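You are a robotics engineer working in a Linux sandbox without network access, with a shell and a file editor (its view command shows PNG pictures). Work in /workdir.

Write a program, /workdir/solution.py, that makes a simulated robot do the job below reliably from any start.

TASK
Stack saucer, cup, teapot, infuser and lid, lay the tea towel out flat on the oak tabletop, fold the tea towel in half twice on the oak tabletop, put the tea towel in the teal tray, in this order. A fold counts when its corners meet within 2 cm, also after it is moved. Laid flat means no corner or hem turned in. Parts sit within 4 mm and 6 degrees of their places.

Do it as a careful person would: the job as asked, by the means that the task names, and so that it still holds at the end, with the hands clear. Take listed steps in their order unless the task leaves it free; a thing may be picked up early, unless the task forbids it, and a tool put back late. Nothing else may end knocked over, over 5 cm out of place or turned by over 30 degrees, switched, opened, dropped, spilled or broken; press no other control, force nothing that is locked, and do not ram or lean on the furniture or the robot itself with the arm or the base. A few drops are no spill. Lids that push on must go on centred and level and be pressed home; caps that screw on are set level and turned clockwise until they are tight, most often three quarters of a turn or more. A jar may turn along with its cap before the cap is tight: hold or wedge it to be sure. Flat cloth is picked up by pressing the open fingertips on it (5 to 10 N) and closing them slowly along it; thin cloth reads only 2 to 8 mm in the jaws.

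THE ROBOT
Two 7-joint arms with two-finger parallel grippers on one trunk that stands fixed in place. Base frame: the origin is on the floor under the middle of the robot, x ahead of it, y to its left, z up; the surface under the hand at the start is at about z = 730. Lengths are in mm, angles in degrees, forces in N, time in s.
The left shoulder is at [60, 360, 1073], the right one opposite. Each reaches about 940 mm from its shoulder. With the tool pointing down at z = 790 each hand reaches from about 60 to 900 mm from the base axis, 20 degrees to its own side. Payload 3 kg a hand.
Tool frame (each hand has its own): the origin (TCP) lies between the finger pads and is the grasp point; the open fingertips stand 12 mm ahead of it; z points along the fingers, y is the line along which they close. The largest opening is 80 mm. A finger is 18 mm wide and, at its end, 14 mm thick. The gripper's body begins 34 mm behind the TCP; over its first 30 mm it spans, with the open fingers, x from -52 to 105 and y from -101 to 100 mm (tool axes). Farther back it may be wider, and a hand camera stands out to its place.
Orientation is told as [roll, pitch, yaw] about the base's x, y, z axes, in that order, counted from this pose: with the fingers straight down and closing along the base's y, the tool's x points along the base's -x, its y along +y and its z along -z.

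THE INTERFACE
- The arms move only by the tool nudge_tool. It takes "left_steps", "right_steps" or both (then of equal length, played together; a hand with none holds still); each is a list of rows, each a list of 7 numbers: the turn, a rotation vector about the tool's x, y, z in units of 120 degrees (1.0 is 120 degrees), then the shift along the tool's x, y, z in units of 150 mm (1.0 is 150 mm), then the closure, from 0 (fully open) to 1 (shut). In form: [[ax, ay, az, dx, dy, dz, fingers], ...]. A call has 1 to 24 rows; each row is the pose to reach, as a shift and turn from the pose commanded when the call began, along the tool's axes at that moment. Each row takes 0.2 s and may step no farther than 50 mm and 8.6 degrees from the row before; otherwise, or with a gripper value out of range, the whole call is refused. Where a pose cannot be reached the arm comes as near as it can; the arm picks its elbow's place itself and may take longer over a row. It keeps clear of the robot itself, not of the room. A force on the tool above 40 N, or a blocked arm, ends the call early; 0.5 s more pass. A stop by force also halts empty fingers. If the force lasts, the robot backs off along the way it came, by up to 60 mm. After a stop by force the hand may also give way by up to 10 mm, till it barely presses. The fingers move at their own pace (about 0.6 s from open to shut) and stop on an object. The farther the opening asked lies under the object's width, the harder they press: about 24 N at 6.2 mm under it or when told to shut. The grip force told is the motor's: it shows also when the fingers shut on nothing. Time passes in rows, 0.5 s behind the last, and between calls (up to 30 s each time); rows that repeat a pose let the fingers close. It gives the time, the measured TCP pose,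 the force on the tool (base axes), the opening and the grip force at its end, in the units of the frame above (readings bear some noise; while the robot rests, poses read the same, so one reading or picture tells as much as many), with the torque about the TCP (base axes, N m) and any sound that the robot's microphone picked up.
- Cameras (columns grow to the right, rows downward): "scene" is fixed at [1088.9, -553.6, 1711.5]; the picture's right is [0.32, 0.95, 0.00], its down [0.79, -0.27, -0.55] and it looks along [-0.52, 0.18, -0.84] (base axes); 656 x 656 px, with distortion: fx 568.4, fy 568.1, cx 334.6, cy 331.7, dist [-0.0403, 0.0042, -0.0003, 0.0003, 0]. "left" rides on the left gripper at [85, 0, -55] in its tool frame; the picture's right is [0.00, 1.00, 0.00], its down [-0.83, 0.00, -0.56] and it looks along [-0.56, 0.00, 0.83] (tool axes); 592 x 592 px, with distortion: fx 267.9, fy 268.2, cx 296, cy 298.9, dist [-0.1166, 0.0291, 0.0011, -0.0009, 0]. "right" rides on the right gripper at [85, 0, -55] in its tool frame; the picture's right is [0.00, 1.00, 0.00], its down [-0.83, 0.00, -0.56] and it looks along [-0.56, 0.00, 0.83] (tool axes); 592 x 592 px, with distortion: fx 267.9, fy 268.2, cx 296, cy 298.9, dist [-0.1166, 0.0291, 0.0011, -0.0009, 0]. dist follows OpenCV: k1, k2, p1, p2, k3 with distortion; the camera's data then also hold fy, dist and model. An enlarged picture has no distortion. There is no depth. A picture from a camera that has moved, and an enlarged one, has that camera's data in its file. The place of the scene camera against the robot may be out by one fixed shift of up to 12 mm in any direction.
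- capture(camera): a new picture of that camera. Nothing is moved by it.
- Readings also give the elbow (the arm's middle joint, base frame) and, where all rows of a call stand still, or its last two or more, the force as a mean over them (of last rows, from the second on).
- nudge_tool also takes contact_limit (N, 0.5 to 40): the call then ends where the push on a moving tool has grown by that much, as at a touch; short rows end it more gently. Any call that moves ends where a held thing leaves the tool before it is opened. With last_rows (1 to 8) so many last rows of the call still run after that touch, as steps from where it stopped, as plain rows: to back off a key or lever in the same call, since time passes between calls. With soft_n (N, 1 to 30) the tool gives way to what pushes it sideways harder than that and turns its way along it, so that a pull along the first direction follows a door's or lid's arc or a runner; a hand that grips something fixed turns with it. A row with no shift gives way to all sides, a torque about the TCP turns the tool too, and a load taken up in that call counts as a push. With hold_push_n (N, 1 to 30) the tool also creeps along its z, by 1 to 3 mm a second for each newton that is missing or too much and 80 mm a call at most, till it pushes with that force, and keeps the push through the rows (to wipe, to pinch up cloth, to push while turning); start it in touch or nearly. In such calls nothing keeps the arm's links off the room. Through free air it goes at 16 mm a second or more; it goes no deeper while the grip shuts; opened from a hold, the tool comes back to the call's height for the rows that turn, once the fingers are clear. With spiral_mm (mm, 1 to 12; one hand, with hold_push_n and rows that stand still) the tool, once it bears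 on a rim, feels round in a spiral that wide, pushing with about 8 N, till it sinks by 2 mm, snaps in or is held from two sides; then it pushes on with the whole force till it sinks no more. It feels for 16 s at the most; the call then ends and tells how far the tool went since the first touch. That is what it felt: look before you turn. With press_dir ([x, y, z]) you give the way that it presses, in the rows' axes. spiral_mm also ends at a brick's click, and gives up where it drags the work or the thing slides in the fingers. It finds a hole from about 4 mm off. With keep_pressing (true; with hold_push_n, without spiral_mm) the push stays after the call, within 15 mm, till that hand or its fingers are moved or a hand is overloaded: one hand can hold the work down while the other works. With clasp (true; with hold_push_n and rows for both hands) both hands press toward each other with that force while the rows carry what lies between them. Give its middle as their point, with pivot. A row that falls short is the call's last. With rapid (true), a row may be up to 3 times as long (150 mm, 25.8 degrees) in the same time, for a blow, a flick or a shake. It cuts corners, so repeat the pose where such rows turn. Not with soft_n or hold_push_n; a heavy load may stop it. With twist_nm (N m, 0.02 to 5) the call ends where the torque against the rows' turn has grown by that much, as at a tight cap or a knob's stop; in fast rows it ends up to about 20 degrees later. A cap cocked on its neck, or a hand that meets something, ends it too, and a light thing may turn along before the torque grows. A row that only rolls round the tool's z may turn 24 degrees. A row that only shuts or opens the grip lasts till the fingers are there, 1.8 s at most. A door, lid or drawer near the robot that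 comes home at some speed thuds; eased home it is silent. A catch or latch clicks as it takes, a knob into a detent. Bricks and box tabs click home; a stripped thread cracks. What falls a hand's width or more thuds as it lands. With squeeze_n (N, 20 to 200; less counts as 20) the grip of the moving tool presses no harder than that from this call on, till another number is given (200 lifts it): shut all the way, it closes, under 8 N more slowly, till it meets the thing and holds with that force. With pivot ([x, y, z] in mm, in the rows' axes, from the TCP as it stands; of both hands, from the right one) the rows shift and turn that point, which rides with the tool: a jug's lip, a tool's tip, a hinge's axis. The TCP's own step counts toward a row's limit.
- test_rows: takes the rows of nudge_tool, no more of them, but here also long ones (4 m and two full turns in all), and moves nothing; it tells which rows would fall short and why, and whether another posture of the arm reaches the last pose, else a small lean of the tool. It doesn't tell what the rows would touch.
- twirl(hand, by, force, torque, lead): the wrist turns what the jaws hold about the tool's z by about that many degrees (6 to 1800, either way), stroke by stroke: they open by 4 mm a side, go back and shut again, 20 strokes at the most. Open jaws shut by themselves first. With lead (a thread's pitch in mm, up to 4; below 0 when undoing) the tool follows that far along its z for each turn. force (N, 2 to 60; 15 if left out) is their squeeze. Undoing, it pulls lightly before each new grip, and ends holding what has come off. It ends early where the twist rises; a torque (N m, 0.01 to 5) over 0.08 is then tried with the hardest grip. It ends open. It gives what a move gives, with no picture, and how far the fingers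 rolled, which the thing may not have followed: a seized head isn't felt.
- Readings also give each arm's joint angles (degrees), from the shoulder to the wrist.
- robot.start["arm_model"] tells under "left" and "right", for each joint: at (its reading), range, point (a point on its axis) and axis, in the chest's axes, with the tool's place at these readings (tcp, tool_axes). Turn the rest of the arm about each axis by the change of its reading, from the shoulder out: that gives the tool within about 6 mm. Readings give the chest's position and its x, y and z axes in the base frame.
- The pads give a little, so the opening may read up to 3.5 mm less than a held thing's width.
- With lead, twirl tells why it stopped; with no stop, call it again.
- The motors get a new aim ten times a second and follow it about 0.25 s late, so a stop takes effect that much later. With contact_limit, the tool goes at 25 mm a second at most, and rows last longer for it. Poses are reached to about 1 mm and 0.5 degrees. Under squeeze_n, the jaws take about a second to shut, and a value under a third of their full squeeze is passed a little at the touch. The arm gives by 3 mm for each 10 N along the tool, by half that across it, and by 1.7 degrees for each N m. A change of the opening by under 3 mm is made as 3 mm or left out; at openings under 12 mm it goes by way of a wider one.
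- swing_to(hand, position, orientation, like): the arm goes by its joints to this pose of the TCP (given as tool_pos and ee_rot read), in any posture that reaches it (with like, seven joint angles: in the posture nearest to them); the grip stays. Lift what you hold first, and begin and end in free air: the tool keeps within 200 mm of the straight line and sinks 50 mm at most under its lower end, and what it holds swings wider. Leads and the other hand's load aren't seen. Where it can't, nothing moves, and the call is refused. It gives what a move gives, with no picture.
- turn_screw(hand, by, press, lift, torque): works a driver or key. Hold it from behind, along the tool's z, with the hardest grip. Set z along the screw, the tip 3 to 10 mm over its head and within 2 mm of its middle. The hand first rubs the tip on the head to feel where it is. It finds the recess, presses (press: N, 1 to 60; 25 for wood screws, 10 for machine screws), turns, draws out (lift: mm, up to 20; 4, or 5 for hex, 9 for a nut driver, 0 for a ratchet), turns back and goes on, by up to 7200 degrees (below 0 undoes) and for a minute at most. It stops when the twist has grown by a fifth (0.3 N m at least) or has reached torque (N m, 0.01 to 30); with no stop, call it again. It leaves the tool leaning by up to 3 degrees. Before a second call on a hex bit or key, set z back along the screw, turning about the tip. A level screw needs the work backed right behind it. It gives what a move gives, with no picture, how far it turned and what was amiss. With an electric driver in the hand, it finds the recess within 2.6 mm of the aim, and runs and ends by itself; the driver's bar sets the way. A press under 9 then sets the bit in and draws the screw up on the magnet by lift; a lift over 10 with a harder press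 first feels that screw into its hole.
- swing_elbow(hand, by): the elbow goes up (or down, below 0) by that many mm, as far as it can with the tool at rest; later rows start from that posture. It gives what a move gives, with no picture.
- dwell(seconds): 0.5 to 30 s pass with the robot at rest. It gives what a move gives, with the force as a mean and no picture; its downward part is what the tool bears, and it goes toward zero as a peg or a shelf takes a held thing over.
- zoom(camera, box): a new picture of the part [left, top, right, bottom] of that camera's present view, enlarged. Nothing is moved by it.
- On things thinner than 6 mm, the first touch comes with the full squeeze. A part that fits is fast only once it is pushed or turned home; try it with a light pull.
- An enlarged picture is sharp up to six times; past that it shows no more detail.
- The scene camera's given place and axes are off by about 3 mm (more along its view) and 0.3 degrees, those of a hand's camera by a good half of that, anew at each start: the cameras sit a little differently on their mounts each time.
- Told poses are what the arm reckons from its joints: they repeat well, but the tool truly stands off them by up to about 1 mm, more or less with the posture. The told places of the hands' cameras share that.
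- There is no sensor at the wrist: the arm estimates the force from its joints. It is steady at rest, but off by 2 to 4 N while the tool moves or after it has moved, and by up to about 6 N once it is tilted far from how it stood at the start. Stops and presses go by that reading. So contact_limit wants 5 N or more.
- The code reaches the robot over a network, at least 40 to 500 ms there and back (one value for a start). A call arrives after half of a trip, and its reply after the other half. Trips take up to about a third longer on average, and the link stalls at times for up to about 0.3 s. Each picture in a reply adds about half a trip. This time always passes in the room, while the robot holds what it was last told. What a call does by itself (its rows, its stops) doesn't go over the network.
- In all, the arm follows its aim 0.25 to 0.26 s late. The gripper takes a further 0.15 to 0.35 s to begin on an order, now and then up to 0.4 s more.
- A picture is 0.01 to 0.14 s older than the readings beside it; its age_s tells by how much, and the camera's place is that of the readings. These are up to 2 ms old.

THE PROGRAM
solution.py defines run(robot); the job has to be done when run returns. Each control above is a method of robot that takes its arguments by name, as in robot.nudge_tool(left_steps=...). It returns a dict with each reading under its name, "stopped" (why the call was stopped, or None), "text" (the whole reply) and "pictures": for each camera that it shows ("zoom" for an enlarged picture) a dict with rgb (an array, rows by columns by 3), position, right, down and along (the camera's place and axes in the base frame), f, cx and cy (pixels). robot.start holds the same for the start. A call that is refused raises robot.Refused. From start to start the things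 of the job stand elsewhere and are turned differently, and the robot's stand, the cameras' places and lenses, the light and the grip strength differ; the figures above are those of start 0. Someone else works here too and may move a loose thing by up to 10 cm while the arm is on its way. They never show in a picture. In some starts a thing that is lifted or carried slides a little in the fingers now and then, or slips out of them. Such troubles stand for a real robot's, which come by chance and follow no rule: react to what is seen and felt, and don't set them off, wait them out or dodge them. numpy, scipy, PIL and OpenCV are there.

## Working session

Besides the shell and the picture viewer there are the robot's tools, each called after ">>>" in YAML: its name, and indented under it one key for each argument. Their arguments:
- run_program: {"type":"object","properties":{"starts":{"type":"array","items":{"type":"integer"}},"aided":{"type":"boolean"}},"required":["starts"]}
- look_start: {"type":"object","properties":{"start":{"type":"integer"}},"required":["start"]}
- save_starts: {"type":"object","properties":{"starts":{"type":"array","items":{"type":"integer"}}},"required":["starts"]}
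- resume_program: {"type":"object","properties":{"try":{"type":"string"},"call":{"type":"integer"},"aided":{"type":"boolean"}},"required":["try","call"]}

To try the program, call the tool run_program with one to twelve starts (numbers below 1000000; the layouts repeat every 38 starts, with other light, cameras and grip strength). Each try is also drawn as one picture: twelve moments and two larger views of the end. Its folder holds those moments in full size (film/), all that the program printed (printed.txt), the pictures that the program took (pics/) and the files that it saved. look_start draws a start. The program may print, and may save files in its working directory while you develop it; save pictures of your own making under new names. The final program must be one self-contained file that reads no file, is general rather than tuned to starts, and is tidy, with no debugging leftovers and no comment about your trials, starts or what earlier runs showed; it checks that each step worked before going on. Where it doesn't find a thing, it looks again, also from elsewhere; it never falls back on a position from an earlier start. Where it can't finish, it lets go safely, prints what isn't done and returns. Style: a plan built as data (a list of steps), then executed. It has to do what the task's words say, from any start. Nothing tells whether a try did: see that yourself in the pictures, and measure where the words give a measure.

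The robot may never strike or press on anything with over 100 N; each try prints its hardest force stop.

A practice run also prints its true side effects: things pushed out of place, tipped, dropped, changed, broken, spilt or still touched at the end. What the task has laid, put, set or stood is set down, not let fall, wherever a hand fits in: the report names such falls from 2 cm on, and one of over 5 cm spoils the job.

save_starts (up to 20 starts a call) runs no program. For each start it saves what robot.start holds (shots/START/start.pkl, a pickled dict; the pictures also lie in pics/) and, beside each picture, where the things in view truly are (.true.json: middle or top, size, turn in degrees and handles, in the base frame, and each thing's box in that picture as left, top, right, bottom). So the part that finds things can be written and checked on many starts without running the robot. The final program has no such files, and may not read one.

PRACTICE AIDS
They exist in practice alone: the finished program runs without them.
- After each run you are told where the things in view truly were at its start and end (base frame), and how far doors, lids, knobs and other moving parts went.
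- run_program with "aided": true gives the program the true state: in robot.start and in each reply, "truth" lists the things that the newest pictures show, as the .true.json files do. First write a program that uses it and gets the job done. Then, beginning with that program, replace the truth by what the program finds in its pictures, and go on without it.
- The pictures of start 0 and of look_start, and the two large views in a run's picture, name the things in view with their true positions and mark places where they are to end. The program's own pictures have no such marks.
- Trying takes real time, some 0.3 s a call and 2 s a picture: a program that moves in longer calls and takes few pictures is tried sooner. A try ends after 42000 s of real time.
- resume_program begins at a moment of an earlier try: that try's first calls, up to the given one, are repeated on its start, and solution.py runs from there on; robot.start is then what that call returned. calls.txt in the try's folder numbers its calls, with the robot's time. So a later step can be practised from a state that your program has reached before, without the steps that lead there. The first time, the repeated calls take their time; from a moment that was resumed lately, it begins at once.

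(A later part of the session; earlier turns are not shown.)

>>> run_program:
  starts: [0,1,2,10,12,15,25,26,32,3]
  aided: true

```text
start 0: the program ran to its end; ended at 283 s after 138 calls; force stops 0; side effects: none; picture: runs/035_start0/film.png
truly, at the start (base frame, mm): blue-rimmed saucer middle [385.0, -170.0, 741.0], turned -90.0 degrees; wide teacup middle [520.0, -170.0, 759.0], turned 90.0 degrees; little teapot middle [608.0, -93.0, 770.0], turned -90.0 degrees; tea infuser middle [455.0, -47.0, 758.0], turned -90.0 degrees; teapot lid middle [368.0, -47.0, 748.0], turned -90.0 degrees; tea towel middle [549.0, -422.0, 750.0], its own corners [[488.0, -400.0, 737.0], [448.0, -464.0, 731.0], [528.0, -448.0, 758.0], [670.0, -305.0, 731.0]], 26% lying open; oak tabletop top [561.0, -400.0, 730.0], turned -90.0 degrees; basket top [493.0, -701.0, 734.0], turned -92.0 degrees; wooden tea tray middle [490.0, -122.0, 737.0], turned -90.0 degrees; pepper mill middle [950.0, 110.0, 960.0], turned 0.0 degrees; coffee mill middle [990.0, -130.0, 982.0], turned 0.0 degrees; coffee mill drawer middle [990.0, -157.0, 944.0], slid to -0.0 (shut 0.0, open 70.0); teal tray middle [493.0, -701.0, 747.0], turned -92.0 degrees; coffee mill crank middle [1048.0, -130.0, 1088.0], turned to -0.0 degrees (shut 0.0, open 360.0)
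truly, at the end (base frame, mm): blue-rimmed saucer middle [384.0, -170.0, 741.0], turned -90.0 degrees; wide teacup middle [397.0, -168.0, 764.0], turned 2.0 degrees; little teapot middle [383.0, -169.0, 817.0], turned 1.0 degrees; tea infuser middle [384.0, -170.0, 837.0], turned -90.0 degrees; teapot lid middle [383.0, -170.0, 869.0], turned -90.0 degrees; tea towel middle [549.0, -422.0, 750.0], its own corners [[488.0, -400.0, 737.0], [448.0, -464.0, 731.0], [528.0, -448.0, 758.0], [670.0, -305.0, 731.0]], 26% lying open; oak tabletop top [561.0, -400.0, 730.0], turned -90.0 degrees; basket top [493.0, -701.0, 734.0], turned -92.0 degrees; teal tray middle [493.0, -701.0, 747.0], turned -92.0 degrees
truly, parts that move: coffee mill drawer slides from 0 (shut) to 70 (open) mm: -0 at the start, -0 to -0 on the way, -0 at the end; coffee mill crank turns from 0 (shut) to 360 (open) degrees: -0 at the start, -0 to -0 on the way, -0 at the end

start 1: the program ran to its end; ended at 197 s after 103 calls; force stops 0; side effects: none; picture: runs/035_start1/film.png
truly, at the start (base frame, mm): blue-rimmed saucer middle [531.0, 170.0, 741.0], turned -88.0 degrees; wide teacup middle [665.0, 174.0, 759.0], turned 92.0 degrees; little teapot middle [751.0, 253.0, 770.0], turned -88.0 degrees; tea infuser middle [597.0, 295.0, 758.0], turned -88.0 degrees; teapot lid middle [510.0, 292.0, 748.0], turned -88.0 degrees; tea towel middle [680.0, -69.0, 749.0], its own corners [[616.0, -49.0, 731.0], [600.0, -128.0, 740.0], [612.0, -90.0, 790.0], [763.0, 44.0, 731.0]], 27% lying open; oak tabletop top [711.0, -50.0, 730.0], turned -90.0 degrees; basket top [643.0, -353.0, 734.0], turned -91.0 degrees; wooden tea tray middle [634.0, 221.0, 737.0], turned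 -88.0 degrees; teal tray middle [643.0, -353.0, 747.0], turned -91.0 degrees
truly, at the end (base frame, mm): blue-rimmed saucer middle [531.0, 170.0, 741.0], turned -88.0 degrees; wide teacup middle [518.0, 171.0, 764.0], turned 179.0 degrees; little teapot middle [532.0, 173.0, 817.0], turned 180.0 degrees; tea infuser middle [532.0, 173.0, 837.0], turned -89.0 degrees; teapot lid middle [532.0, 173.0, 869.0], turned -89.0 degrees; tea towel middle [680.0, -69.0, 749.0], its own corners [[616.0, -49.0, 731.0], [600.0, -128.0, 740.0], [612.0, -90.0, 790.0], [763.0, 44.0, 731.0]], 27% lying open; oak tabletop top [711.0, -50.0, 730.0], turned -90.0 degrees; basket top [643.0, -353.0, 734.0], turned -91.0 degrees
truly, parts that move: coffee mill drawer slides from 0 (shut) to 70 (open) mm: -0 at the start, -0 to -0 on the way, -0 at the end; coffee mill crank turns from 0 (shut) to 360 (open) degrees: -0 at the start, -0 to -0 on the way, -0 at the end

start 2: the program ran to its end; ended at 285 s after 129 calls; force stops 0; side effects: none; picture: runs/035_start2/film.png
truly, at the start (base frame, mm): blue-rimmed saucer middle [357.0, 117.0, 741.0], turned -45.0 degrees; wide teacup middle [452.0, 212.0, 759.0], turned 135.0 degrees; little teapot middle [461.0, 328.0, 770.0], turned -45.0 degrees; tea infuser middle [320.0, 253.0, 758.0], turned -45.0 degrees; teapot lid middle [258.0, 192.0, 748.0], turned -45.0 degrees; tea towel middle [583.0, 57.0, 748.0], its own corners [[528.0, 14.0, 734.0], [580.0, -61.0, 749.0], [606.0, 34.0, 790.0], [547.0, 201.0, 731.0]], 24% lying open; oak tabletop top [644.0, 78.0, 730.0], turned -45.0 degrees; basket top [783.0, -198.0, 734.0], turned -43.0 degrees; coffee mill drawer middle [776.0, 554.0, 944.0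], slid to -0.0 (shut 0.0, open 70.0); coffee mill middle [757.0, 573.0, 982.0], turned 45.0 degrees; wooden tea tray middle [397.0, 225.0, 737.0], turned -45.0 degrees; sponge middle [919.0, 594.0, 916.0], turned -145.0 degrees
truly, at the end (base frame, mm): blue-rimmed saucer middle [356.0, 117.0, 741.0], turned -46.0 degrees; wide teacup middle [364.0, 128.0, 764.0], turned 47.0 degrees; little teapot middle [353.0, 119.0, 817.0], turned 46.0 degrees; tea infuser middle [355.0, 118.0, 837.0], turned -53.0 degrees; teapot lid middle [336.0, 254.0, 748.0], turned -51.0 degrees; tea towel middle [583.0, 57.0, 748.0], its own corners [[528.0, 14.0, 734.0], [580.0, -61.0, 749.0], [606.0, 34.0, 790.0], [547.0, 201.0, 731.0]], 24% lying open; oak tabletop top [644.0, 78.0, 730.0], turned -45.0 degrees; basket top [783.0, -198.0, 734.0], turned -43.0 degrees
truly, parts that move: coffee mill drawer slides from 0 (shut) to 70 (open) mm: -0 at the start, -0 to -0 on the way, -0 at the end

start 10: the program ran to its end; ended at 208 s after 107 calls; force stops 0; side effects: none; picture: runs/035_start10/film.png
truly, at the start (base frame, mm): blue-rimmed saucer middle [357.0, 187.0, 741.0], turned -45.0 degrees; wide teacup middle [453.0, 283.0, 759.0], turned 135.0 degrees; little teapot middle [461.0, 399.0, 770.0], turned -45.0 degrees; tea infuser middle [320.0, 324.0, 758.0], turned -45.0 degrees; teapot lid middle [258.0, 262.0, 748.0], turned -45.0 degrees; tea towel middle [641.0, 135.0, 752.0], its own corners [[585.0, 94.0, 731.0], [625.0, 25.0, 737.0], [662.0, 91.0, 767.0], [613.0, 272.0, 731.0]], 21% lying open; oak tabletop top [644.0, 149.0, 730.0], turned -45.0 degrees; basket top [824.0, -87.0, 734.0], turned -44.0 degrees; wooden tea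 tray middle [397.0, 296.0, 737.0], turned -45.0 degrees; coffee mill middle [757.0, 643.0, 982.0], turned 45.0 degrees; coffee mill drawer middle [776.0, 624.0, 944.0], slid to -0.0 (shut 0.0, open 70.0)
truly, at the end (base frame, mm): blue-rimmed saucer middle [357.0, 187.0, 741.0], turned -45.0 degrees; wide teacup middle [346.0, 178.0, 764.0], turned -134.0 degrees; little teapot middle [356.0, 188.0, 817.0], turned -132.0 degrees; tea infuser middle [354.0, 188.0, 837.0], turned -90.0 degrees; teapot lid middle [354.0, 188.0, 869.0], turned -45.0 degrees; tea towel middle [641.0, 135.0, 752.0], its own corners [[585.0, 94.0, 731.0], [625.0, 25.0, 737.0], [662.0, 91.0, 767.0], [613.0, 272.0, 731.0]], 21% lying open; oak tabletop top [644.0, 149.0, 730.0], turned -45.0 degrees; basket top [824.0, -87.0, 734.0], turned -44.0 degrees
truly, parts that move: coffee mill drawer slides from 0 (shut) to 70 (open) mm: -0 at the start, -0 to -0 on the way, -0 at the end

start 12: the program ran to its end; ended at 225 s after 115 calls; force stops 0; side effects: none; picture: runs/035_start12/film.png
truly, at the start (base frame, mm): blue-rimmed saucer middle [392.0, 152.0, 741.0], turned -45.0 degrees; wide teacup middle [488.0, 248.0, 759.0], turned 135.0 degrees; little teapot middle [496.0, 364.0, 770.0], turned -45.0 degrees; tea infuser middle [355.0, 288.0, 758.0], turned -45.0 degrees; teapot lid middle [293.0, 227.0, 748.0], turned -45.0 degrees; tea towel middle [610.0, 62.0, 748.0], its own corners [[541.0, 33.0, 731.0], [546.0, -38.0, 731.0], [641.0, -14.0, 759.0], [624.0, 179.0, 752.0]], 24% lying open; oak tabletop top [680.0, 114.0, 730.0], turned -45.0 degrees; basket top [817.0, -166.0, 734.0], turned -47.0 degrees; wooden tea tray middle [433.0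, 260.0, 737.0], turned -45.0 degrees; teal tray middle [817.0, -166.0, 747.0], turned -47.0 degrees; coffee mill middle [792.0, 608.0, 982.0], turned 45.0 degrees; coffee mill drawer middle [811.0, 589.0, 944.0], slid to -0.0 (shut 0.0, open 70.0)
truly, at the end (base frame, mm): blue-rimmed saucer middle [393.0, 152.0, 741.0], turned -45.0 degrees; wide teacup middle [382.0, 140.0, 764.0], turned -128.0 degrees; little teapot middle [391.0, 152.0, 817.0], turned -128.0 degrees; tea infuser middle [391.0, 152.0, 837.0], turned -45.0 degrees; teapot lid middle [356.0, 245.0, 748.0], turned -44.0 degrees; tea towel middle [610.0, 62.0, 748.0], its own corners [[541.0, 33.0, 731.0], [546.0, -38.0, 731.0], [641.0, -14.0, 759.0], [624.0, 179.0, 752.0]], 24% lying open; oak tabletop top [680.0, 114.0, 730.0], turned -45.0 degrees; basket top [817.0, -166.0, 734.0], turned -47.0 degrees
truly, parts that move: coffee mill drawer slides from 0 (shut) to 70 (open) mm: -0 at the start, -0 to -0 on the way, -0 at the end

start 15: the program ran to its end; ended at 188 s after 103 calls; force stops 0; side effects: none; picture: runs/035_start15/film.png
truly, at the start (base frame, mm): blue-rimmed saucer middle [414.0, 166.0, 741.0], turned -92.0 degrees; wide teacup middle [549.0, 160.0, 759.0], turned 88.0 degrees; little teapot middle [740.0, 212.0, 769.0], turned 54.0 degrees; tea infuser middle [489.0, 286.0, 758.0], turned -92.0 degrees; teapot lid middle [402.0, 289.0, 748.0], turned -92.0 degrees; tea towel middle [527.0, -35.0, 750.0], its own corners [[473.0, -10.0, 731.0], [429.0, -97.0, 744.0], [514.0, -85.0, 774.0], [612.0, 63.0, 731.0]], 26% lying open; oak tabletop top [611.0, -50.0, 730.0], turned -90.0 degrees; basket top [533.0, -353.0, 734.0], turned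 -93.0 degrees; teal tray middle [533.0, -353.0, 747.0], turned -93.0 degrees; wooden tea tray middle [521.0, 209.0, 737.0], turned -92.0 degrees; cover board middle [790.0, -288.0, 607.0], turned -90.0 degrees
truly, at the end (base frame, mm): blue-rimmed saucer middle [414.0, 165.0, 741.0], turned -92.0 degrees; wide teacup middle [401.0, 164.0, 764.0], turned -180.0 degrees; little teapot middle [415.0, 163.0, 817.0], turned 179.0 degrees; tea infuser middle [414.0, 162.0, 837.0], turned -92.0 degrees; teapot lid middle [414.0, 162.0, 869.0], turned -92.0 degrees; tea towel middle [527.0, -35.0, 750.0], its own corners [[473.0, -10.0, 731.0], [429.0, -97.0, 744.0], [514.0, -85.0, 774.0], [612.0, 63.0, 731.0]], 26% lying open; oak tabletop top [611.0, -50.0, 730.0], turned -90.0 degrees; basket top [533.0, -353.0, 734.0], turned -93.0 degrees
truly, parts that move: coffee mill drawer slides from 0 (shut) to 70 (open) mm: -0 at the start, -0 to -0 on the way, -0 at the end

start 25: the program ran to its end; ended at 185 s after 103 calls; force stops 0; side effects: none; picture: runs/035_start25/film.png
truly, at the start (base frame, mm): blue-rimmed saucer middle [429.0, 179.0, 741.0], turned -90.0 degrees; wide teacup middle [564.0, 180.0, 759.0], turned 90.0 degrees; little teapot middle [752.0, 277.0, 769.0], turned 78.0 degrees; tea infuser middle [498.0, 302.0, 758.0], turned -90.0 degrees; teapot lid middle [411.0, 302.0, 748.0], turned -90.0 degrees; tea towel middle [505.0, -49.0, 750.0], its own corners [[432.0, -41.0, 731.0], [430.0, -113.0, 735.0], [532.0, -95.0, 751.0], [575.0, 89.0, 731.0]], 25% lying open; oak tabletop top [611.0, -50.0, 730.0], turned -90.0 degrees; basket top [498.0, -354.0, 734.0], turned -91.0 degrees; wooden tea tray middle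 [533.0, 227.0, 737.0], turned -90.0 degrees; teal tray middle [498.0, -354.0, 747.0], turned -91.0 degrees; lock cover middle [830.0, -228.0, 623.0], turned -90.0 degrees
truly, at the end (base frame, mm): blue-rimmed saucer middle [429.0, 179.0, 741.0], turned -90.0 degrees; wide teacup middle [416.0, 178.0, 764.0], turned 180.0 degrees; little teapot middle [432.0, 178.0, 817.0], turned -179.0 degrees; tea infuser middle [432.0, 178.0, 837.0], turned -90.0 degrees; teapot lid middle [432.0, 178.0, 869.0], turned -90.0 degrees; tea towel middle [505.0, -49.0, 750.0], its own corners [[432.0, -41.0, 731.0], [430.0, -113.0, 735.0], [532.0, -95.0, 751.0], [575.0, 89.0, 731.0]], 25% lying open; oak tabletop top [611.0, -50.0, 730.0], turned -90.0 degrees; basket top [498.0, -354.0, 734.0], turned -91.0 degrees
truly, parts that move: coffee mill drawer slides from 0 (shut) to 70 (open) mm: -0 at the start, -0 to -0 on the way, -0 at the end

start 26: the program crashed; ended at 97 s after 47 calls; force stops 1, the hardest at 49 N; side effects: none; picture: runs/035_start26/film.png
truly, at the start (base frame, mm): blue-rimmed saucer middle [332.0, 182.0, 741.0], turned -91.0 degrees; wide teacup middle [467.0, 179.0, 759.0], turned 89.0 degrees; little teapot middle [556.0, 253.0, 770.0], turned -91.0 degrees; tea infuser middle [405.0, 304.0, 758.0], turned -91.0 degrees; teapot lid middle [318.0, 306.0, 748.0], turned -91.0 degrees; tea towel middle [415.0, -70.0, 750.0], its own corners [[339.0, -57.0, 732.0], [306.0, -119.0, 733.0], [409.0, -115.0, 754.0], [488.0, 39.0, 731.0]], 23% lying open; oak tabletop top [511.0, -50.0, 730.0], turned -90.0 degrees; basket top [436.0, -351.0, 734.0], turned -90.0 degrees; teal tray middle [436.0, -351.0, 747.0], turned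 -90.0 degrees; wooden tea tray middle [438.0, 228.0, 737.0], turned -91.0 degrees; cover board middle [690.0, -288.0, 607.0], turned -90.0 degrees; coffee mill middle [940.0, 220.0, 982.0], turned 0.0 degrees; coffee mill drawer middle [940.0, 193.0, 944.0], slid to -0.0 (shut 0.0, open 70.0); pepper mill middle [900.0, 460.0, 960.0], turned 0.0 degrees
truly, at the end (base frame, mm): blue-rimmed saucer middle [332.0, 182.0, 741.0], turned -91.0 degrees; wide teacup middle [319.0, 182.0, 764.0], turned -180.0 degrees; little teapot middle [556.0, 253.0, 770.0], turned -91.0 degrees; tea infuser middle [405.0, 304.0, 758.0], turned -91.0 degrees; teapot lid middle [318.0, 306.0, 748.0], turned -91.0 degrees; tea towel middle [415.0, -70.0, 750.0], its own corners [[339.0, -57.0, 732.0], [306.0, -119.0, 733.0], [409.0, -115.0, 754.0], [488.0, 39.0, 731.0]], 23% lying open; oak tabletop top [511.0, -50.0, 730.0], turned -90.0 degrees; basket top [436.0, -351.0, 734.0], turned -90.0 degrees; teal tray middle [436.0, -351.0, 747.0], turned -90.0 degrees; wooden tea tray middle [438.0, 228.0, 737.0], turned -91.0 degrees; coffee mill middle [940.0, 220.0, 982.0], turned 0.0 degrees; coffee mill drawer middle [940.0, 193.0, 944.0], slid to -0.0 (shut 0.0, open 70.0); coffee mill crank middle [998.0, 220.0, 1088.0], turned to -0.0 degrees (shut 0.0, open 360.0)
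truly, parts that move: coffee mill drawer slides from 0 (shut) to 70 (open) mm: -0 at the start, -0 to -0 on the way, -0 at the end; coffee mill crank turns from 0 (shut) to 360 (open) degrees: -0 at the start, -0 to -0 on the way, -0 at the end
Traceback (most recent call last):
  File "solution.py", line 1061, in run
    job.park(*HANDS)
    ~~~~~~~~^^^^^^^^
  File "solution.py", line 693, in park
    self.go(goals)
    ~~~~~~~^^^^^^^
  File "solution.py", line 682, in go
    raise Failed("the way of the " + " and the ".join(goals) + " hand was barred")
<run_path>.Failed: the way of the left and the right hand was barred

start 32: the program ran to its end; ended at 290 s after 139 calls; force stops 0; side effects: none; picture: runs/035_start32/film.png
truly, at the start (base frame, mm): blue-rimmed saucer middle [324.0, -133.0, 741.0], turned -86.0 degrees; wide teacup middle [459.0, -124.0, 759.0], turned 94.0 degrees; little teapot middle [544.0, 5.0, 771.0], turned 4.0 degrees; tea infuser middle [385.0, -6.0, 758.0], turned -86.0 degrees; teapot lid middle [299.0, -12.0, 748.0], turned -86.0 degrees; tea towel middle [474.0, -356.0, 747.0], its own corners [[418.0, -343.0, 735.0], [388.0, -444.0, 738.0], [404.0, -369.0, 766.0], [535.0, -228.0, 731.0]], 30% lying open; oak tabletop top [511.0, -350.0, 730.0], turned -90.0 degrees; basket top [416.0, -652.0, 734.0], turned -86.0 degrees; wooden tea tray middle [426.0, -78.0, 737.0], turned -86.0 degrees; teal tray middle [416.0, -652.0, 747.0], turned -86.0 degrees
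truly, at the end (base frame, mm): blue-rimmed saucer middle [324.0, -134.0, 741.0], turned -86.0 degrees; wide teacup middle [310.0, -137.0, 764.0], turned -177.0 degrees; little teapot middle [325.0, -137.0, 817.0], turned -176.0 degrees; tea infuser middle [324.0, -138.0, 837.0], turned -132.0 degrees; teapot lid middle [324.0, -138.0, 869.0], turned -89.0 degrees; tea towel middle [474.0, -356.0, 747.0], its own corners [[418.0, -343.0, 735.0], [388.0, -444.0, 738.0], [404.0, -369.0, 766.0], [535.0, -228.0, 731.0]], 30% lying open; oak tabletop top [511.0, -350.0, 730.0], turned -90.0 degrees; basket top [416.0, -652.0, 734.0], turned -86.0 degrees; teal tray middle [416.0, -652.0, 747.0], turned -86.0 degrees
truly, parts that move: coffee mill drawer slides from 0 (shut) to 70 (open) mm: -0 at the start, -0 to -0 on the way, -0 at the end; coffee mill crank turns from 0 (shut) to 360 (open) degrees: -0 at the start, -0 to -0 on the way, -0 at the end

start 3: the program ran to its end; ended at 263 s after 137 calls; force stops 0; side effects: none; picture: runs/035_start3/film.png
truly, at the start (base frame, mm): blue-rimmed saucer middle [435.0, 180.0, 741.0], turned -90.0 degrees; wide teacup middle [570.0, 180.0, 759.0], turned 90.0 degrees; little teapot middle [658.0, 257.0, 770.0], turned -90.0 degrees; tea infuser middle [505.0, 303.0, 758.0], turned -90.0 degrees; teapot lid middle [418.0, 303.0, 748.0], turned -90.0 degrees; tea towel middle [617.0, -49.0, 748.0], its own corners [[552.0, -31.0, 731.0], [529.0, -118.0, 742.0], [539.0, -50.0, 770.0], [708.0, 47.0, 731.0]], 29% lying open; oak tabletop top [611.0, -50.0, 730.0], turned -90.0 degrees; basket top [537.0, -345.0, 734.0], turned -93.0 degrees; teal tray middle [537.0, -345.0, 747.0],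 turned -93.0 degrees; wooden tea tray middle [540.0, 228.0, 737.0], turned -90.0 degrees
truly, at the end (base frame, mm): blue-rimmed saucer middle [443.0, 178.0, 741.0], turned -88.0 degrees; wide teacup middle [456.0, 176.0, 764.0], turned -2.0 degrees; little teapot middle [441.0, 176.0, 817.0], turned -2.0 degrees; tea infuser middle [442.0, 175.0, 837.0], turned -90.0 degrees; teapot lid middle [442.0, 174.0, 869.0], turned -90.0 degrees; tea towel middle [617.0, -49.0, 748.0], its own corners [[552.0, -31.0, 731.0], [529.0, -118.0, 742.0], [539.0, -50.0, 770.0], [708.0, 47.0, 731.0]], 29% lying open; oak tabletop top [611.0, -50.0, 730.0], turned -90.0 degrees; basket top [537.0, -345.0, 734.0], turned -93.0 degrees
truly, parts that move: coffee mill drawer slides from 0 (shut) to 70 (open) mm: -0 at the start, -0 to -0 on the way, -0 at the end
```

```bash
cd /workdir; for s in 0 1 2 10 12 15 25 26 32 3; do echo == $s; grep -E '> (down|seated|FAILED)' runs/035_start$s/log.txt | cut -c1-130; done; tail -12 runs/035_start26/log.txt | cut -c1-260
```

```text
== 0
   > down cup[true [383.0, -168.5, 764.0] y2 t0] -0.26 
   > seated cup[true [383.0, -168.5, 764.0] y2 t0] [-1.2, 0.8, 0.0] 0.00
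   > down teapot[true [383.0, -167.0, 817.0] y1 t0] -0.50 
   > seated teapot[true [383.0, -167.0, 817.0] y1 t0] [-1.0, 1.9, 0.0] 0.00
   > down infuser[true [382.0, -168.0, 841.0] y-90 t0] 2.90 
   > seated infuser[true [382.0, -168.0, 837.0] y-90 t0] [-2.3, -0.6, 0.0] 0.00
   > down lid[true [381.0, -169.0, 869.0] y-90 t0] 0.00 
   > seated lid[true [385.0, -171.0, 869.0] y-90 t0] [3.2, -2.5, 0.0] 0.00
   > FAILED the lid does not sit on the infuser
   > down lid[true [383.0, -170.0, 870.0] y-90 t0] 0.10 
   > seated lid[true [383.0, -170.0, 869.0] y-90 t0] [-1.0, 0.1, 0.0] 0.00
== 1
   > down cup[true [532.0, 170.5, 764.0] y178 t0] -0.34 
   > seated cup[true [532.0, 170.5, 764.0] y178 t0] [1.2, 0.6, 0.0] 0.00
   > down teapot[true [532.0, 172.0, 817.0] y180 t0] -0.10 
   > seated teapot[true [532.0, 173.0, 817.0] y179 t0] [-0.2, 2.3, 0.0] 0.00
   > down infuser[true [531.0, 173.0, 839.0] y-89 t0] 1.60 
   > seated infuser[true [531.0, 173.0, 837.0] y-89 t0] [-0.5, 0.3, 0.0] 0.00
   > down lid[true [532.0, 172.0, 870.0] y-89 t0] -0.30 
   > seated lid[true [532.0, 173.0, 869.0] y-89 t0] [0.7, 0.5, 0.0] 0.00
== 2
   > down cup[true [356.5, 115.8, 764.0] y47 t1] 0.33 
   > seated cup[true [355.5, 116.8, 764.0] y47 t0] [-2.0, 0.0, 0.0] 0.00
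   > down teapot[true [353.0, 119.0, 817.0] y46 t0] 0.40 
   > seated teapot[true [353.0, 119.0, 817.0] y46 t0] [-0.9, 2.3, 0.0] 0.00
   > FAILED the infuser slipped out of the fingers
   > down infuser[true [355.0, 118.0, 840.0] y-53 t0] 3.10 
   > seated infuser[true [355.0, 118.0, 837.0] y-53 t0] [-0.1, -0.9, 0.0] 0.00
   > FAILED the lid was not gripped
   > FAILED the way of the right hand was barred
   > FAILED the way of the right hand was barred
== 10
   > down cup[true [355.9, 187.9, 764.0] y-135 t0] 0.22 
   > seated cup[true [355.9, 187.9, 764.0] y-135 t0] [-1.7, 0.8, 0.0] 0.00
   > down teapot[true [356.0, 188.0, 817.0] y-132 t0] -0.20 
   > seated teapot[true [356.0, 188.0, 817.0] y-132 t0] [0.5, -0.8, 0.0] 0.00
   > down infuser[true [354.0, 188.0, 838.0] y-90 t0] 0.40 
   > seated infuser[true [354.0, 188.0, 837.0] y-90 t0] [-1.8, -0.2, 0.0] 0.00
   > down lid[true [354.0, 188.0, 869.0] y-45 t0] 0.10 
   > seated lid[true [354.0, 188.0, 869.0] y-45 t0] [-0.3, 0.3, 0.0] 0.00
== 12
   > down cup[true [391.6, 151.0, 764.0] y-128 t1] 0.22 
   > seated cup[true [390.6, 151.0, 764.0] y-128 t0] [-1.2, -0.8, 0.0] 0.00
   > down teapot[true [391.0, 152.0, 817.0] y-129 t0] 0.90 
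   > seated teapot[true [390.0, 152.0, 817.0] y-128 t0] [0.2, 0.1, 0.0] 0.00
   > down infuser[true [391.0, 152.0, 841.0] y-45 t0] 3.20 
   > seated infuser[true [391.0, 152.0, 837.0] y-45 t0] [0.5, 0.8, 0.0] 0.00
   > FAILED the lid was not gripped
   > FAILED the way of the right hand was barred
   > FAILED the way of the right hand was barred
== 15
   > down cup[true [414.0, 165.0, 764.0] y-180 t0] -0.04 
   > seated cup[true [415.0, 165.2, 764.0] y-179 t0] [1.1, -0.5, 0.0] 0.00
   > down teapot[true [415.0, 163.0, 817.0] y179 t1] -0.48 
   > seated teapot[true [415.0, 163.0, 817.0] y179 t0] [-0.6, -2.2, 0.0] 0.00
   > down infuser[true [414.0, 162.0, 838.0] y-92 t0] 0.50 
   > seated infuser[true [414.0, 162.0, 837.0] y-92 t0] [0.3, -1.0, 0.0] 0.00
   > down lid[true [414.0, 162.0, 869.0] y-92 t0] -0.10 
   > seated lid[true [414.0, 162.0, 869.0] y-92 t0] [-0.3, -0.6, 0.0] 0.00
== 25
   > down cup[true [430.0, 178.0, 766.0] y180 t3] 1.93 
   > seated cup[true [430.0, 178.0, 764.0] y180 t0] [1.3, -0.9, 0.0] 0.00
   > down teapot[true [431.0, 178.0, 817.0] y-180 t0] 0.82 
   > seated teapot[true [431.0, 178.0, 817.0] y-180 t0] [-0.0, 0.3, 0.0] 0.00
   > down infuser[true [432.0, 178.0, 839.0] y-90 t0] 1.00 
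   > seated infuser[true [432.0, 178.0, 837.0] y-90 t0] [1.4, -0.5, 0.0] 0.00
   > down lid[true [432.0, 178.0, 869.0] y-90 t0] 0.00 
   > seated lid[true [432.0, 178.0, 869.0] y-90 t0] [0.7, 0.2, 0.0] 0.00
== 26
   > down cup[true [332.0, 182.0, 764.0] y-180 t0] 0.22 
   > FAILED the way of the left hand was barred
   > FAILED the cup was not gripped
   > FAILED the cup was not gripped
== 32
   > down cup[true [324.0, -134.8, 765.0] y-179 t2] 1.58 
   > seated cup[true [325.0, -135.5, 764.0] y-178 t0] [0.2, -1.3, 0.0] 0.00
   > down teapot[true [325.0, -137.0, 817.0] y-177 t0] 1.90 
   > seated teapot[true [326.0, -137.0, 817.0] y-177 t0] [1.5, -2.1, 1.6] 3.29
   > FAILED the teapot does not sit on the cup
   > down teapot[true [326.0, -138.0, 818.0] y-175 t1] 0.20 
   > seated teapot[true [325.0, -137.0, 817.0] y-176 t0] [0.1, -0.7, 0.0] 0.00
   > down infuser[true [324.0, -138.0, 839.0] y-132 t0] 2.00 
   > seated infuser[true [324.0, -137.0, 837.0] y-132 t0] [-0.1, -1.2, 0.0] 0.00
   > down lid[true [324.0, -138.0, 869.0] y-89 t0] 2.50 
   > seated lid[true [324.0, -138.0, 869.0] y-89 t0] [0.2, -0.6, 0.0] 0.00
== 3
   > down cup[true [435.0, 178.5, 764.0] y178 t0] -0.09 
   > seated cup[true [443.0, 179.5, 764.0] y178 t0] [7.9, -1.2, 0.0] 0.00
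   > FAILED the cup does not sit on the saucer
   > down cup[true [442.0, 176.2, 764.0] y-1 t0] -0.18 
   > seated cup[true [442.0, 176.5, 764.0] y-2 t0] [0.3, -1.7, 0.0] 0.00
   > down teapot[true [440.0, 176.0, 817.0] y-2 t0] -0.30 
   > seated teapot[true [440.0, 176.0, 817.0] y-2 t0] [-0.9, -0.7, 0.0] 0.00
   > down infuser[true [442.0, 175.0, 839.0] y-90 t0] 1.40 
   > seated infuser[true [442.0, 175.0, 837.0] y-90 t0] [1.2, -1.5, 0.0] 0.00
   > down lid[true [442.0, 174.0, 869.0] y-90 t0] 0.00 
   > seated lid[true [442.0, 174.0, 869.0] y-90 t0] [-0.1, -0.3, 0.0] 0.00
#39 nudge_tool R[3] [630.6, -470.3, 801.1] [5.1, -0.3, 46.3] F[-3.3, -0.1, 1.2] w26.1/0 t=83.1 real=11 
#40 nudge_tool R[3] [630.7, -470.5, 800.9] [5.1, -0.3, 46.3] F[-2.8, -0.6, 0.7] w26.1/0 t=84.1 real=3  right hand out of reach, approached as far as the arm can: row 1 (row 1: the arm would meet the other arm; short by 7.0 mm and 0.0 degrees)
#41 nudge_tool R[1] [630.7, -470.5, 800.9] [5.1, -0.3, 46.3] F[-2.78, -0.62, 0.68] w26.1/0 t=85.1 real=4 
#42 nudge_tool R[3] [631.0, -477.3, 859.7] [4.2, -0.5, 46.4] F[4.7, -17.3, -27.4] w26.1/0 t=86.5 real=6 
   > FAILED the cup was not gripped
   > plan cup[true [333.0, 182.0, 764.0] y-180 t0] (20.29 right 48.00 1.00 0.00 -50.00)
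#43 nudge_tool R[5] [634.4, -466.8, 837.3] [4.2, -1.8, 48.2] F[-8.1, -4.7, -4.7] w26.1/0 t=88.1 real=7  right hand out of reach, approached as far as the arm can: row 4 (row 4: the arm would meet the other arm; short by 15.0 mm and 1.0 degrees)
#44 nudge_tool R[3] [634.4, -466.8, 837.3] [4.1, -1.7, 48.2] F[-8.1, -4.7, -4.8] w26.1/0 t=89.1 real=4  right hand out of reach, approached as far as the arm can: row 1 (row 1: the arm would meet the other arm; short by 14.0 mm and 0.0 degrees)
#45 nudge_tool R[1] [634.4, -466.8, 837.3] [4.1, -1.7, 48.2] F[-8.11, -4.68, -4.81] w26.1/0 t=90.1 real=3 
#46 nudge_tool R[3] [636.5, -472.9, 868.7] [3.5, -1.7, 48.3] F[0.2, 1.4, 0.1] w26.1/0 t=91.4 real=5 STOP stopped in row 3 (left hand): the force on the tool passed its limit at 49 N (the readings are from after the stop) (hand on the other arm); the commanded 
   > FAILED the cup was not gripped
#47 nudge_tool L[21] [607.7, 410.9, 1029.0] [-5.3, -12.0, -29.7] F[0.9, -2.5, 2.1] w79.5/0 R[21] [433.6, -606.9, 1000.1] [1.1, 1.2, -9.8] F[1.3, 1.3, -2.2] w80.0/0 t=97.2 real=22  stops so far: 1, the hardest at 49 N
```

```bash
cd /workdir && sed -n '/> down cup/,+14p' runs/035_start26/log.txt | cut -c1-330; echo; sed -n '/> seated teapot/,$p' runs/035_start2/log.txt | grep -v -E 'zoom|sight' | cut -c1-250 | sed -n '1,200p' | awk 'NR>8 && (NR<32 || NR>52)'
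```

```text
   > down cup[true [332.0, 182.0, 764.0] y-180 t0] 0.22 
#27 nudge_tool L[1] [374.6, 181.4, 780.9] [-5.0, 0.1, -89.9] F[0.07, -3.19, 2.04] w26.1/0 t=59.5 real=6 
#28 nudge_tool L[3] [374.1, 181.9, 850.9] [-5.0, 0.0, -89.9] F[0.2, -1.6, 0.7] w26.1/0 t=60.9 real=5 
#29 nudge_tool L[9] [347.0, 170.7, 881.5] [-11.6, -2.5, -134.9] F[0.5, -1.8, 3.1] w79.5/0 t=63.5 real=7 
#30 zoom left real=2 
   > sight cup[true [333.0, 182.0, 764.0] y-180 t0] foot[324.7, 179.2, 735.2] tilt[6.5, 2.7] h180 0.39 1.00
#31 nudge_tool L[5] [296.8, 124.4, 982.4] [0.3, 17.0, -120.2] F[0.3, 0.5, 1.5] w79.5/0 t=66.8 real=8 
#32 capture left real=3 
#33 nudge_tool L[5] [440.4, 147.2, 982.1] [-0.2, 16.8, -100.1] F[-0.3, -1.0, 3.1] w79.5/0 t=69.1 real=5 
#34 capture left real=2 
#35 nudge_tool L[9] [416.8, -105.4, 982.8] [-0.1, 16.8, -120.2] F[-0.3, -1.0, 0.7] w79.5/0 t=72.3 real=8 
#36 capture left real=4 
#37 nudge_tool L[9] [557.1, -354.5, 887.5] [19.4, 2.4, -145.1] F[1.2, -3.3, 2.1] w79.5/0 t=75.9 real=10  left hand out of reach, approached as far as the arm can: row 7 (row 7: the arm is stretched; short by 12.0 mm and 1.0 degrees)
   > FAILED the way of the left hand was barred
   > plan cup[true [333.0, 182.0, 764.0] y-180 t0] (30.28 right 48.00 1.00 0.00 -50.00)

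   > measure infuser[true [320.0, 253.0, 758.0] y-45 t0] foot[318.6, 253.6, 736.1] tilt[-0.0, -0.3] h0
   > plan infuser[true [320.0, 253.0, 758.0] y-45 t0] (35.98 left 315.00 1.00 -20.00 0.00)
#66 nudge_tool L[6] [318.0, 253.6, 835.1] [-0.1, 20.2, -45.1] F[1.0, -0.6, -2.5] w67.6/0 t=147.0 real=9 
#67 nudge_tool L[3] [317.6, 252.9, 804.8] [-0.1, 20.2, -45.0] F[-0.1, 0.2, -2.0] w67.6/0 t=149.4 real=7 
#68 nudge_tool L[3] [318.2, 253.1, 784.9] [-0.1, 20.2, -45.0] F[0.3, -0.4, -2.3] w67.6/0 t=151.0 real=5 
#69 nudge_tool L[1] [318.0, 253.2, 784.9] [-0.1, 20.2, -45.0] F[0.29, -0.42, -2.33] w52.2/25 t=153.0 real=7 
#70 nudge_tool L[16] [317.2, 253.5, 884.3] [0.0, 19.9, -45.0] F[0.7, -0.9, -1.8] w0.0/20 t=154.8 real=9 STOP stopped in row 5 (left hand): the held thing left the tool; the commanded pose is now the measured one
#71 nudge_tool L[1] [317.6, 253.4, 884.2] [0.0, 20.0, -45.0] F[0.78, -0.98, -1.8] w68.0/0 t=156.4 real=5 
#72 nudge_tool L[3] [317.2, 253.3, 953.9] [0.0, 19.9, -45.0] F[0.3, -1.7, -2.4] w68.0/0 t=157.9 real=4 
#73 nudge_tool L[5] [350.7, 195.5, 982.6] [0.0, 17.0, -59.8] F[0.6, -2.6, -2.9] w80.0/0 t=159.9 real=6 
#74 capture left real=2 
   > FAILED the infuser slipped out of the fingers
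   > plan infuser[true [326.0, 256.0, 758.0] y-49 t0] (39.73 left 315.00 1.00 -20.00 0.00)
#75 nudge_tool L[9] [352.8, 118.5, 948.2] [-0.3, 0.0, -30.0] F[1.0, -0.2, -2.3] w80.0/0 t=163.6 real=9 
#77 nudge_tool L[11] [352.3, 118.7, 947.8] [0.0, 0.0, 149.8] F[0.6, -0.9, -2.0] w80.0/0 t=168.3 real=10 
   > measure teapot[true [353.0, 119.0, 817.0] y46 t0] foot[353.5, 118.5, 786.2] tilt[-0.2, 0.4] h406
   > plan infuser[true [326.0, 256.0, 758.0] y-49 t0] (44.51 left 315.00 1.00 -20.00 0.00)
#79 nudge_tool L[6] [342.3, 249.0, 874.7] [-1.1, -11.9, 165.0] F[0.7, -0.7, -1.9] w80.0/0 t=171.9 real=7 
#81 nudge_tool L[11] [342.6, 248.9, 874.3] [1.6, 12.0, -14.6] F[0.3, 0.1, -2.3] w80.0/0 t=176.4 real=8 
   > measure infuser[true [326.0, 256.0, 758.0] y-49 t0] foot[324.5, 256.0, 736.2] tilt[0.2, 0.0] h0
   > plan infuser[true [326.0, 256.0, 758.0] y-49 t0] (35.84 left 315.00 1.00 -20.00 0.00)
#83 nudge_tool L[6] [324.6, 255.5, 834.8] [0.1, 19.9, -44.8] F[0.6, -1.5, -2.3] w68.0/0 t=180.0 real=7 
#84 nudge_tool L[3] [324.3, 255.6, 804.5] [0.1, 19.9, -44.8] F[0.8, -1.5, -1.9] w68.0/0 t=182.2 real=5 
#105 nudge_tool R[11] [254.2, 191.4, 854.9] [0.0, 0.3, 0.0] F[0.9, 0.5, -0.4] w80.0/0 t=233.0 real=7 
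   > measure lid[true [258.0, 192.0, 748.0] y-45 t0] foot[259.0, 191.5, 731.8] tilt[-0.0, 0.0] h0
   > plan lid[true [258.0, 192.0, 748.0] y-45 t0] (15.52 right 0.00 1.00 10.00 0.00)
#107 nudge_tool R[8] [258.4, 190.8, 810.9] [-0.1, -10.0, 0.1] F[0.7, -0.6, 0.7] w35.5/0 t=236.7 real=10 
#108 nudge_tool R[3] [258.4, 190.7, 780.6] [-0.1, -10.0, 0.1] F[-0.6, -1.3, -0.6] w35.5/0 t=239.0 real=6 
#109 nudge_tool R[3] [258.4, 191.2, 760.7] [-0.1, -10.0, 0.1] F[1.8, 0.9, 0.6] w35.5/0 t=240.7 real=4 
#110 nudge_tool R[1] [258.4, 191.1, 760.8] [-0.1, -10.0, 0.1] F[1.77, 1.03, 0.72] w0.0/19 t=242.1 real=3 
#111 nudge_tool R[1] [258.4, 191.1, 760.8] [-0.1, -10.0, 0.1] F[1.76, 1.06, 0.72] w36.0/0 t=243.7 real=3 
#112 nudge_tool R[3] [258.5, 190.3, 830.5] [-0.1, -10.0, 0.1] F[1.6, 0.5, -1.2] w36.0/0 t=245.2 real=3 
   > FAILED the lid was not gripped
   > plan lid[true [336.0, 254.0, 748.0] y-51 t0] (15.02 right 0.00 1.00 10.00 0.00)
#113 nudge_tool R[7] [355.4, 116.8, 954.8] [0.0, 0.1, -15.1] F[1.3, 1.0, -0.8] w79.7/0 t=247.7 real=5 
#115 nudge_tool R[11] [355.4, 118.0, 954.7] [0.2, 0.1, 164.9] F[0.3, -0.5, -1.2] w79.7/0 t=252.3 real=8 
   > measure infuser[true [355.0, 118.0, 837.0] y-53 t0] foot[355.1, 117.8, 810.7] tilt[0.3, 0.1] h0
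   > plan lid[true [336.0, 254.0, 748.0] y-51 t0] (24.10 right 0.00 1.00 10.00 0.00)
#117 nudge_tool R[7] [258.8, 190.9, 855.9] [0.3, -0.1, 179.9] F[-0.8, 0.6, 0.6] w79.7/0 t=256.2 real=8 
#119 nudge_tool R[5] [221.3, 192.1, 924.5] [-0.1, 9.3, -179.8] F[-1.5, 0.6, -0.7] w79.7/0 t=259.3 real=7  right hand out of reach, approached as far as the arm can: row 3 (row 3: the arm would meet the other arm; short by 28.0 mm and 3.0 degrees)
   > FAILED the way of the right hand was barred
   > plan lid[true [336.0, 254.0, 748.0] y-51 t0] (22.83 right 0.00 1.00 10.00 0.00)
#120 nudge_tool R[5] [355.6, 117.4, 957.9] [0.1, -0.1, 165.0] F[0.8, 1.5, 0.5] w79.7/0 t=261.6 real=6 
#122 nudge_tool R[11] [355.6, 117.3, 957.3] [-0.3, 0.0, -15.2] F[0.0, 1.1, -0.9] w79.7/0 t=266.0 real=10 
   > measure infuser[true [355.0, 118.0, 837.0] y-53 t0] foot[355.3, 117.6, 810.5] tilt[0.3, 0.1] h0
   > plan lid[true [336.0, 254.0, 748.0] y-51 t0] (18.30 right 0.00 1.00 10.00 0.00)
#124 nudge_tool R[21] [272.2, 182.9, 870.1] [0.0, 0.2, 155.7] F[0.1, 0.5, -0.9] w79.7/0 t=272.7 real=18 
#125 nudge_tool R[4] [259.3, 191.1, 858.1] [0.1, 0.2, -179.9] F[1.6, 0.7, 0.3] w79.7/0 t=274.4 real=4 
#127 nudge_tool R[5] [222.2, 192.5, 925.9] [0.3, 9.3, 180.0] F[0.2, -0.2, 0.1] w79.7/0 t=277.2 real=5  right hand out of reach, approached as far as the arm can: row 3 (row 3: the arm would meet the other arm; short by 29.0 mm and 4.0 degrees)
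   > FAILED the way of the right hand was barred
#128 nudge_tool R[21] [442.9, -493.9, 1047.7] [-0.1, -2.2, 7.2] F[0.4, 1.1, 0.2] w79.7/0 t=282.4 real=11 
#129 nudge_tool R[8] [283.8, -628.2, 1089.1] [0.0, 0.3, -50.0] F[2.1, 1.1, -0.2] w79.7/0 t=284.8 real=5 
```

```bash
cd /workdir && sed -n '/> seated infuser/,$p' runs/035_start12/log.txt | grep -v -E 'zoom' | cut -c1-250 | tail -32
```

```text
#93 nudge_tool R[4] [294.0, 225.5, 815.1] [0.3, 0.2, 0.1] F[-0.5, 0.0, 1.2] w36.2/0 t=183.7 real=5 
#94 nudge_tool R[3] [294.5, 225.6, 785.4] [0.3, 0.2, 0.1] F[-0.3, -1.1, 0.9] w36.2/0 t=185.7 real=5 
#95 nudge_tool R[3] [294.5, 225.5, 765.0] [0.3, 0.1, 0.1] F[-0.2, -0.5, 0.5] w36.2/0 t=187.1 real=3 
#96 nudge_tool R[1] [294.5, 225.5, 765.0] [0.3, 0.2, 0.1] F[-0.17, -0.43, 0.41] w0.0/26 t=188.3 real=3 
#97 nudge_tool R[1] [294.4, 225.5, 765.0] [0.3, 0.2, 0.1] F[-0.19, -0.39, 0.4] w36.0/0 t=189.8 real=3 
#98 nudge_tool R[3] [293.7, 224.9, 835.3] [0.1, 0.0, 0.2] F[-0.7, -0.3, 0.7] w36.0/0 t=191.0 real=2 
   > FAILED the lid was not gripped
   > plan lid[true [356.0, 245.0, 748.0] y-44 t0] (5.58 right 0.00 1.00 0.00 0.00)
#99 nudge_tool R[6] [391.8, 149.8, 958.8] [0.3, 0.2, -14.9] F[-0.7, 0.5, 0.8] w80.0/0 t=193.1 real=4 
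   > sight infuser[true [391.0, 152.0, 837.0] y-45 t0] foot[389.4, 150.0, 813.6] tilt[-0.3, 0.3] h0 0.54 1.00
#101 nudge_tool R[11] [391.6, 150.1, 958.8] [-0.1, -0.1, 165.3] F[-0.1, -0.7, 0.8] w80.0/0 t=196.8 real=9 
   > sight infuser[true [391.0, 152.0, 837.0] y-45 t0] foot[390.3, 151.6, 812.3] tilt[0.8, -0.5] h0 0.54 1.00
   > measure infuser[true [391.0, 152.0, 837.0] y-45 t0] foot[389.8, 150.8, 813.0] tilt[0.3, -0.1] h0
   > plan lid[true [356.0, 245.0, 748.0] y-44 t0] (14.65 right 0.00 1.00 0.00 0.00)
#103 nudge_tool R[6] [293.5, 225.4, 860.1] [-0.1, 0.1, -179.9] F[-0.7, -1.2, 1.2] w80.0/0 t=199.9 real=9 
   > sight lid[true [356.0, 245.0, 748.0] y-44 t0] foot[276.0, 219.5, 736.5] tilt[-12.3, -0.7] h0 0.16 0.10
#105 nudge_tool R[5] [245.0, 225.5, 951.1] [-0.3, 12.5, -179.9] F[0.5, -0.9, 0.8] w80.0/0 t=202.4 real=5  right hand out of reach, approached as far as the arm can: row 4 (row 4: the arm would meet the other arm; short by 38.0 mm and 5.0 degrees)
   > FAILED the way of the right hand was barred
   > plan lid[true [356.0, 245.0, 748.0] y-44 t0] (13.93 right 0.00 1.00 0.00 0.00)
#106 nudge_tool R[5] [390.5, 150.8, 956.8] [-0.1, -0.2, 164.9] F[-1.3, -1.2, 0.2] w80.0/0 t=204.3 real=4 
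   > sight infuser[true [391.0, 152.0, 837.0] y-45 t0] foot[389.8, 151.5, 812.4] tilt[0.9, -0.6] h0 0.53 1.00
#108 nudge_tool R[11] [390.2, 151.6, 956.5] [-0.2, 0.2, -15.1] F[-0.4, 0.2, 0.1] w80.0/0 t=208.2 real=9 
   > sight infuser[true [391.0, 152.0, 837.0] y-45 t0] foot[390.1, 150.3, 813.5] tilt[-0.6, 0.3] h0 0.53 1.00
   > measure infuser[true [391.0, 152.0, 837.0] y-45 t0] foot[389.9, 150.9, 812.9] tilt[0.1, -0.2] h0
   > plan lid[true [356.0, 245.0, 748.0] y-44 t0] (8.90 right 0.00 1.00 0.00 0.00)
#110 nudge_tool R[21] [305.8, 216.9, 870.6] [0.2, 0.0, 156.0] F[0.2, -0.5, 1.3] w80.0/0 t=214.2 real=14 
#111 nudge_tool R[4] [292.8, 225.6, 857.8] [0.2, 0.0, 179.9] F[0.5, -0.5, 1.1] w80.0/0 t=215.6 real=4 
   > sight lid[true [356.0, 245.0, 748.0] y-44 t0] foot[275.2, 220.9, 736.1] tilt[-14.0, 0.1] h0 0.16 0.10
#113 nudge_tool R[5] [244.6, 226.5, 947.3] [0.1, 12.3, 179.9] F[0.2, 0.5, 0.6] w80.0/0 t=217.8 real=6  right hand out of reach, approached as far as the arm can: row 3 (row 3: the arm would meet the other arm; short by 4.0 mm and 1.0 degrees)
   > FAILED the way of the right hand was barred
#114 nudge_tool R[21] [453.5, -498.0, 1053.7] [-0.1, -3.0, 7.2] F[0.8, 0.9, 0.5] w80.0/0 t=222.7 real=13 
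#115 nudge_tool R[8] [285.4, -628.0, 1090.0] [0.1, 0.1, -50.0] F[0.2, 0.8, 0.0] w80.0/0 t=224.9 real=6 
```

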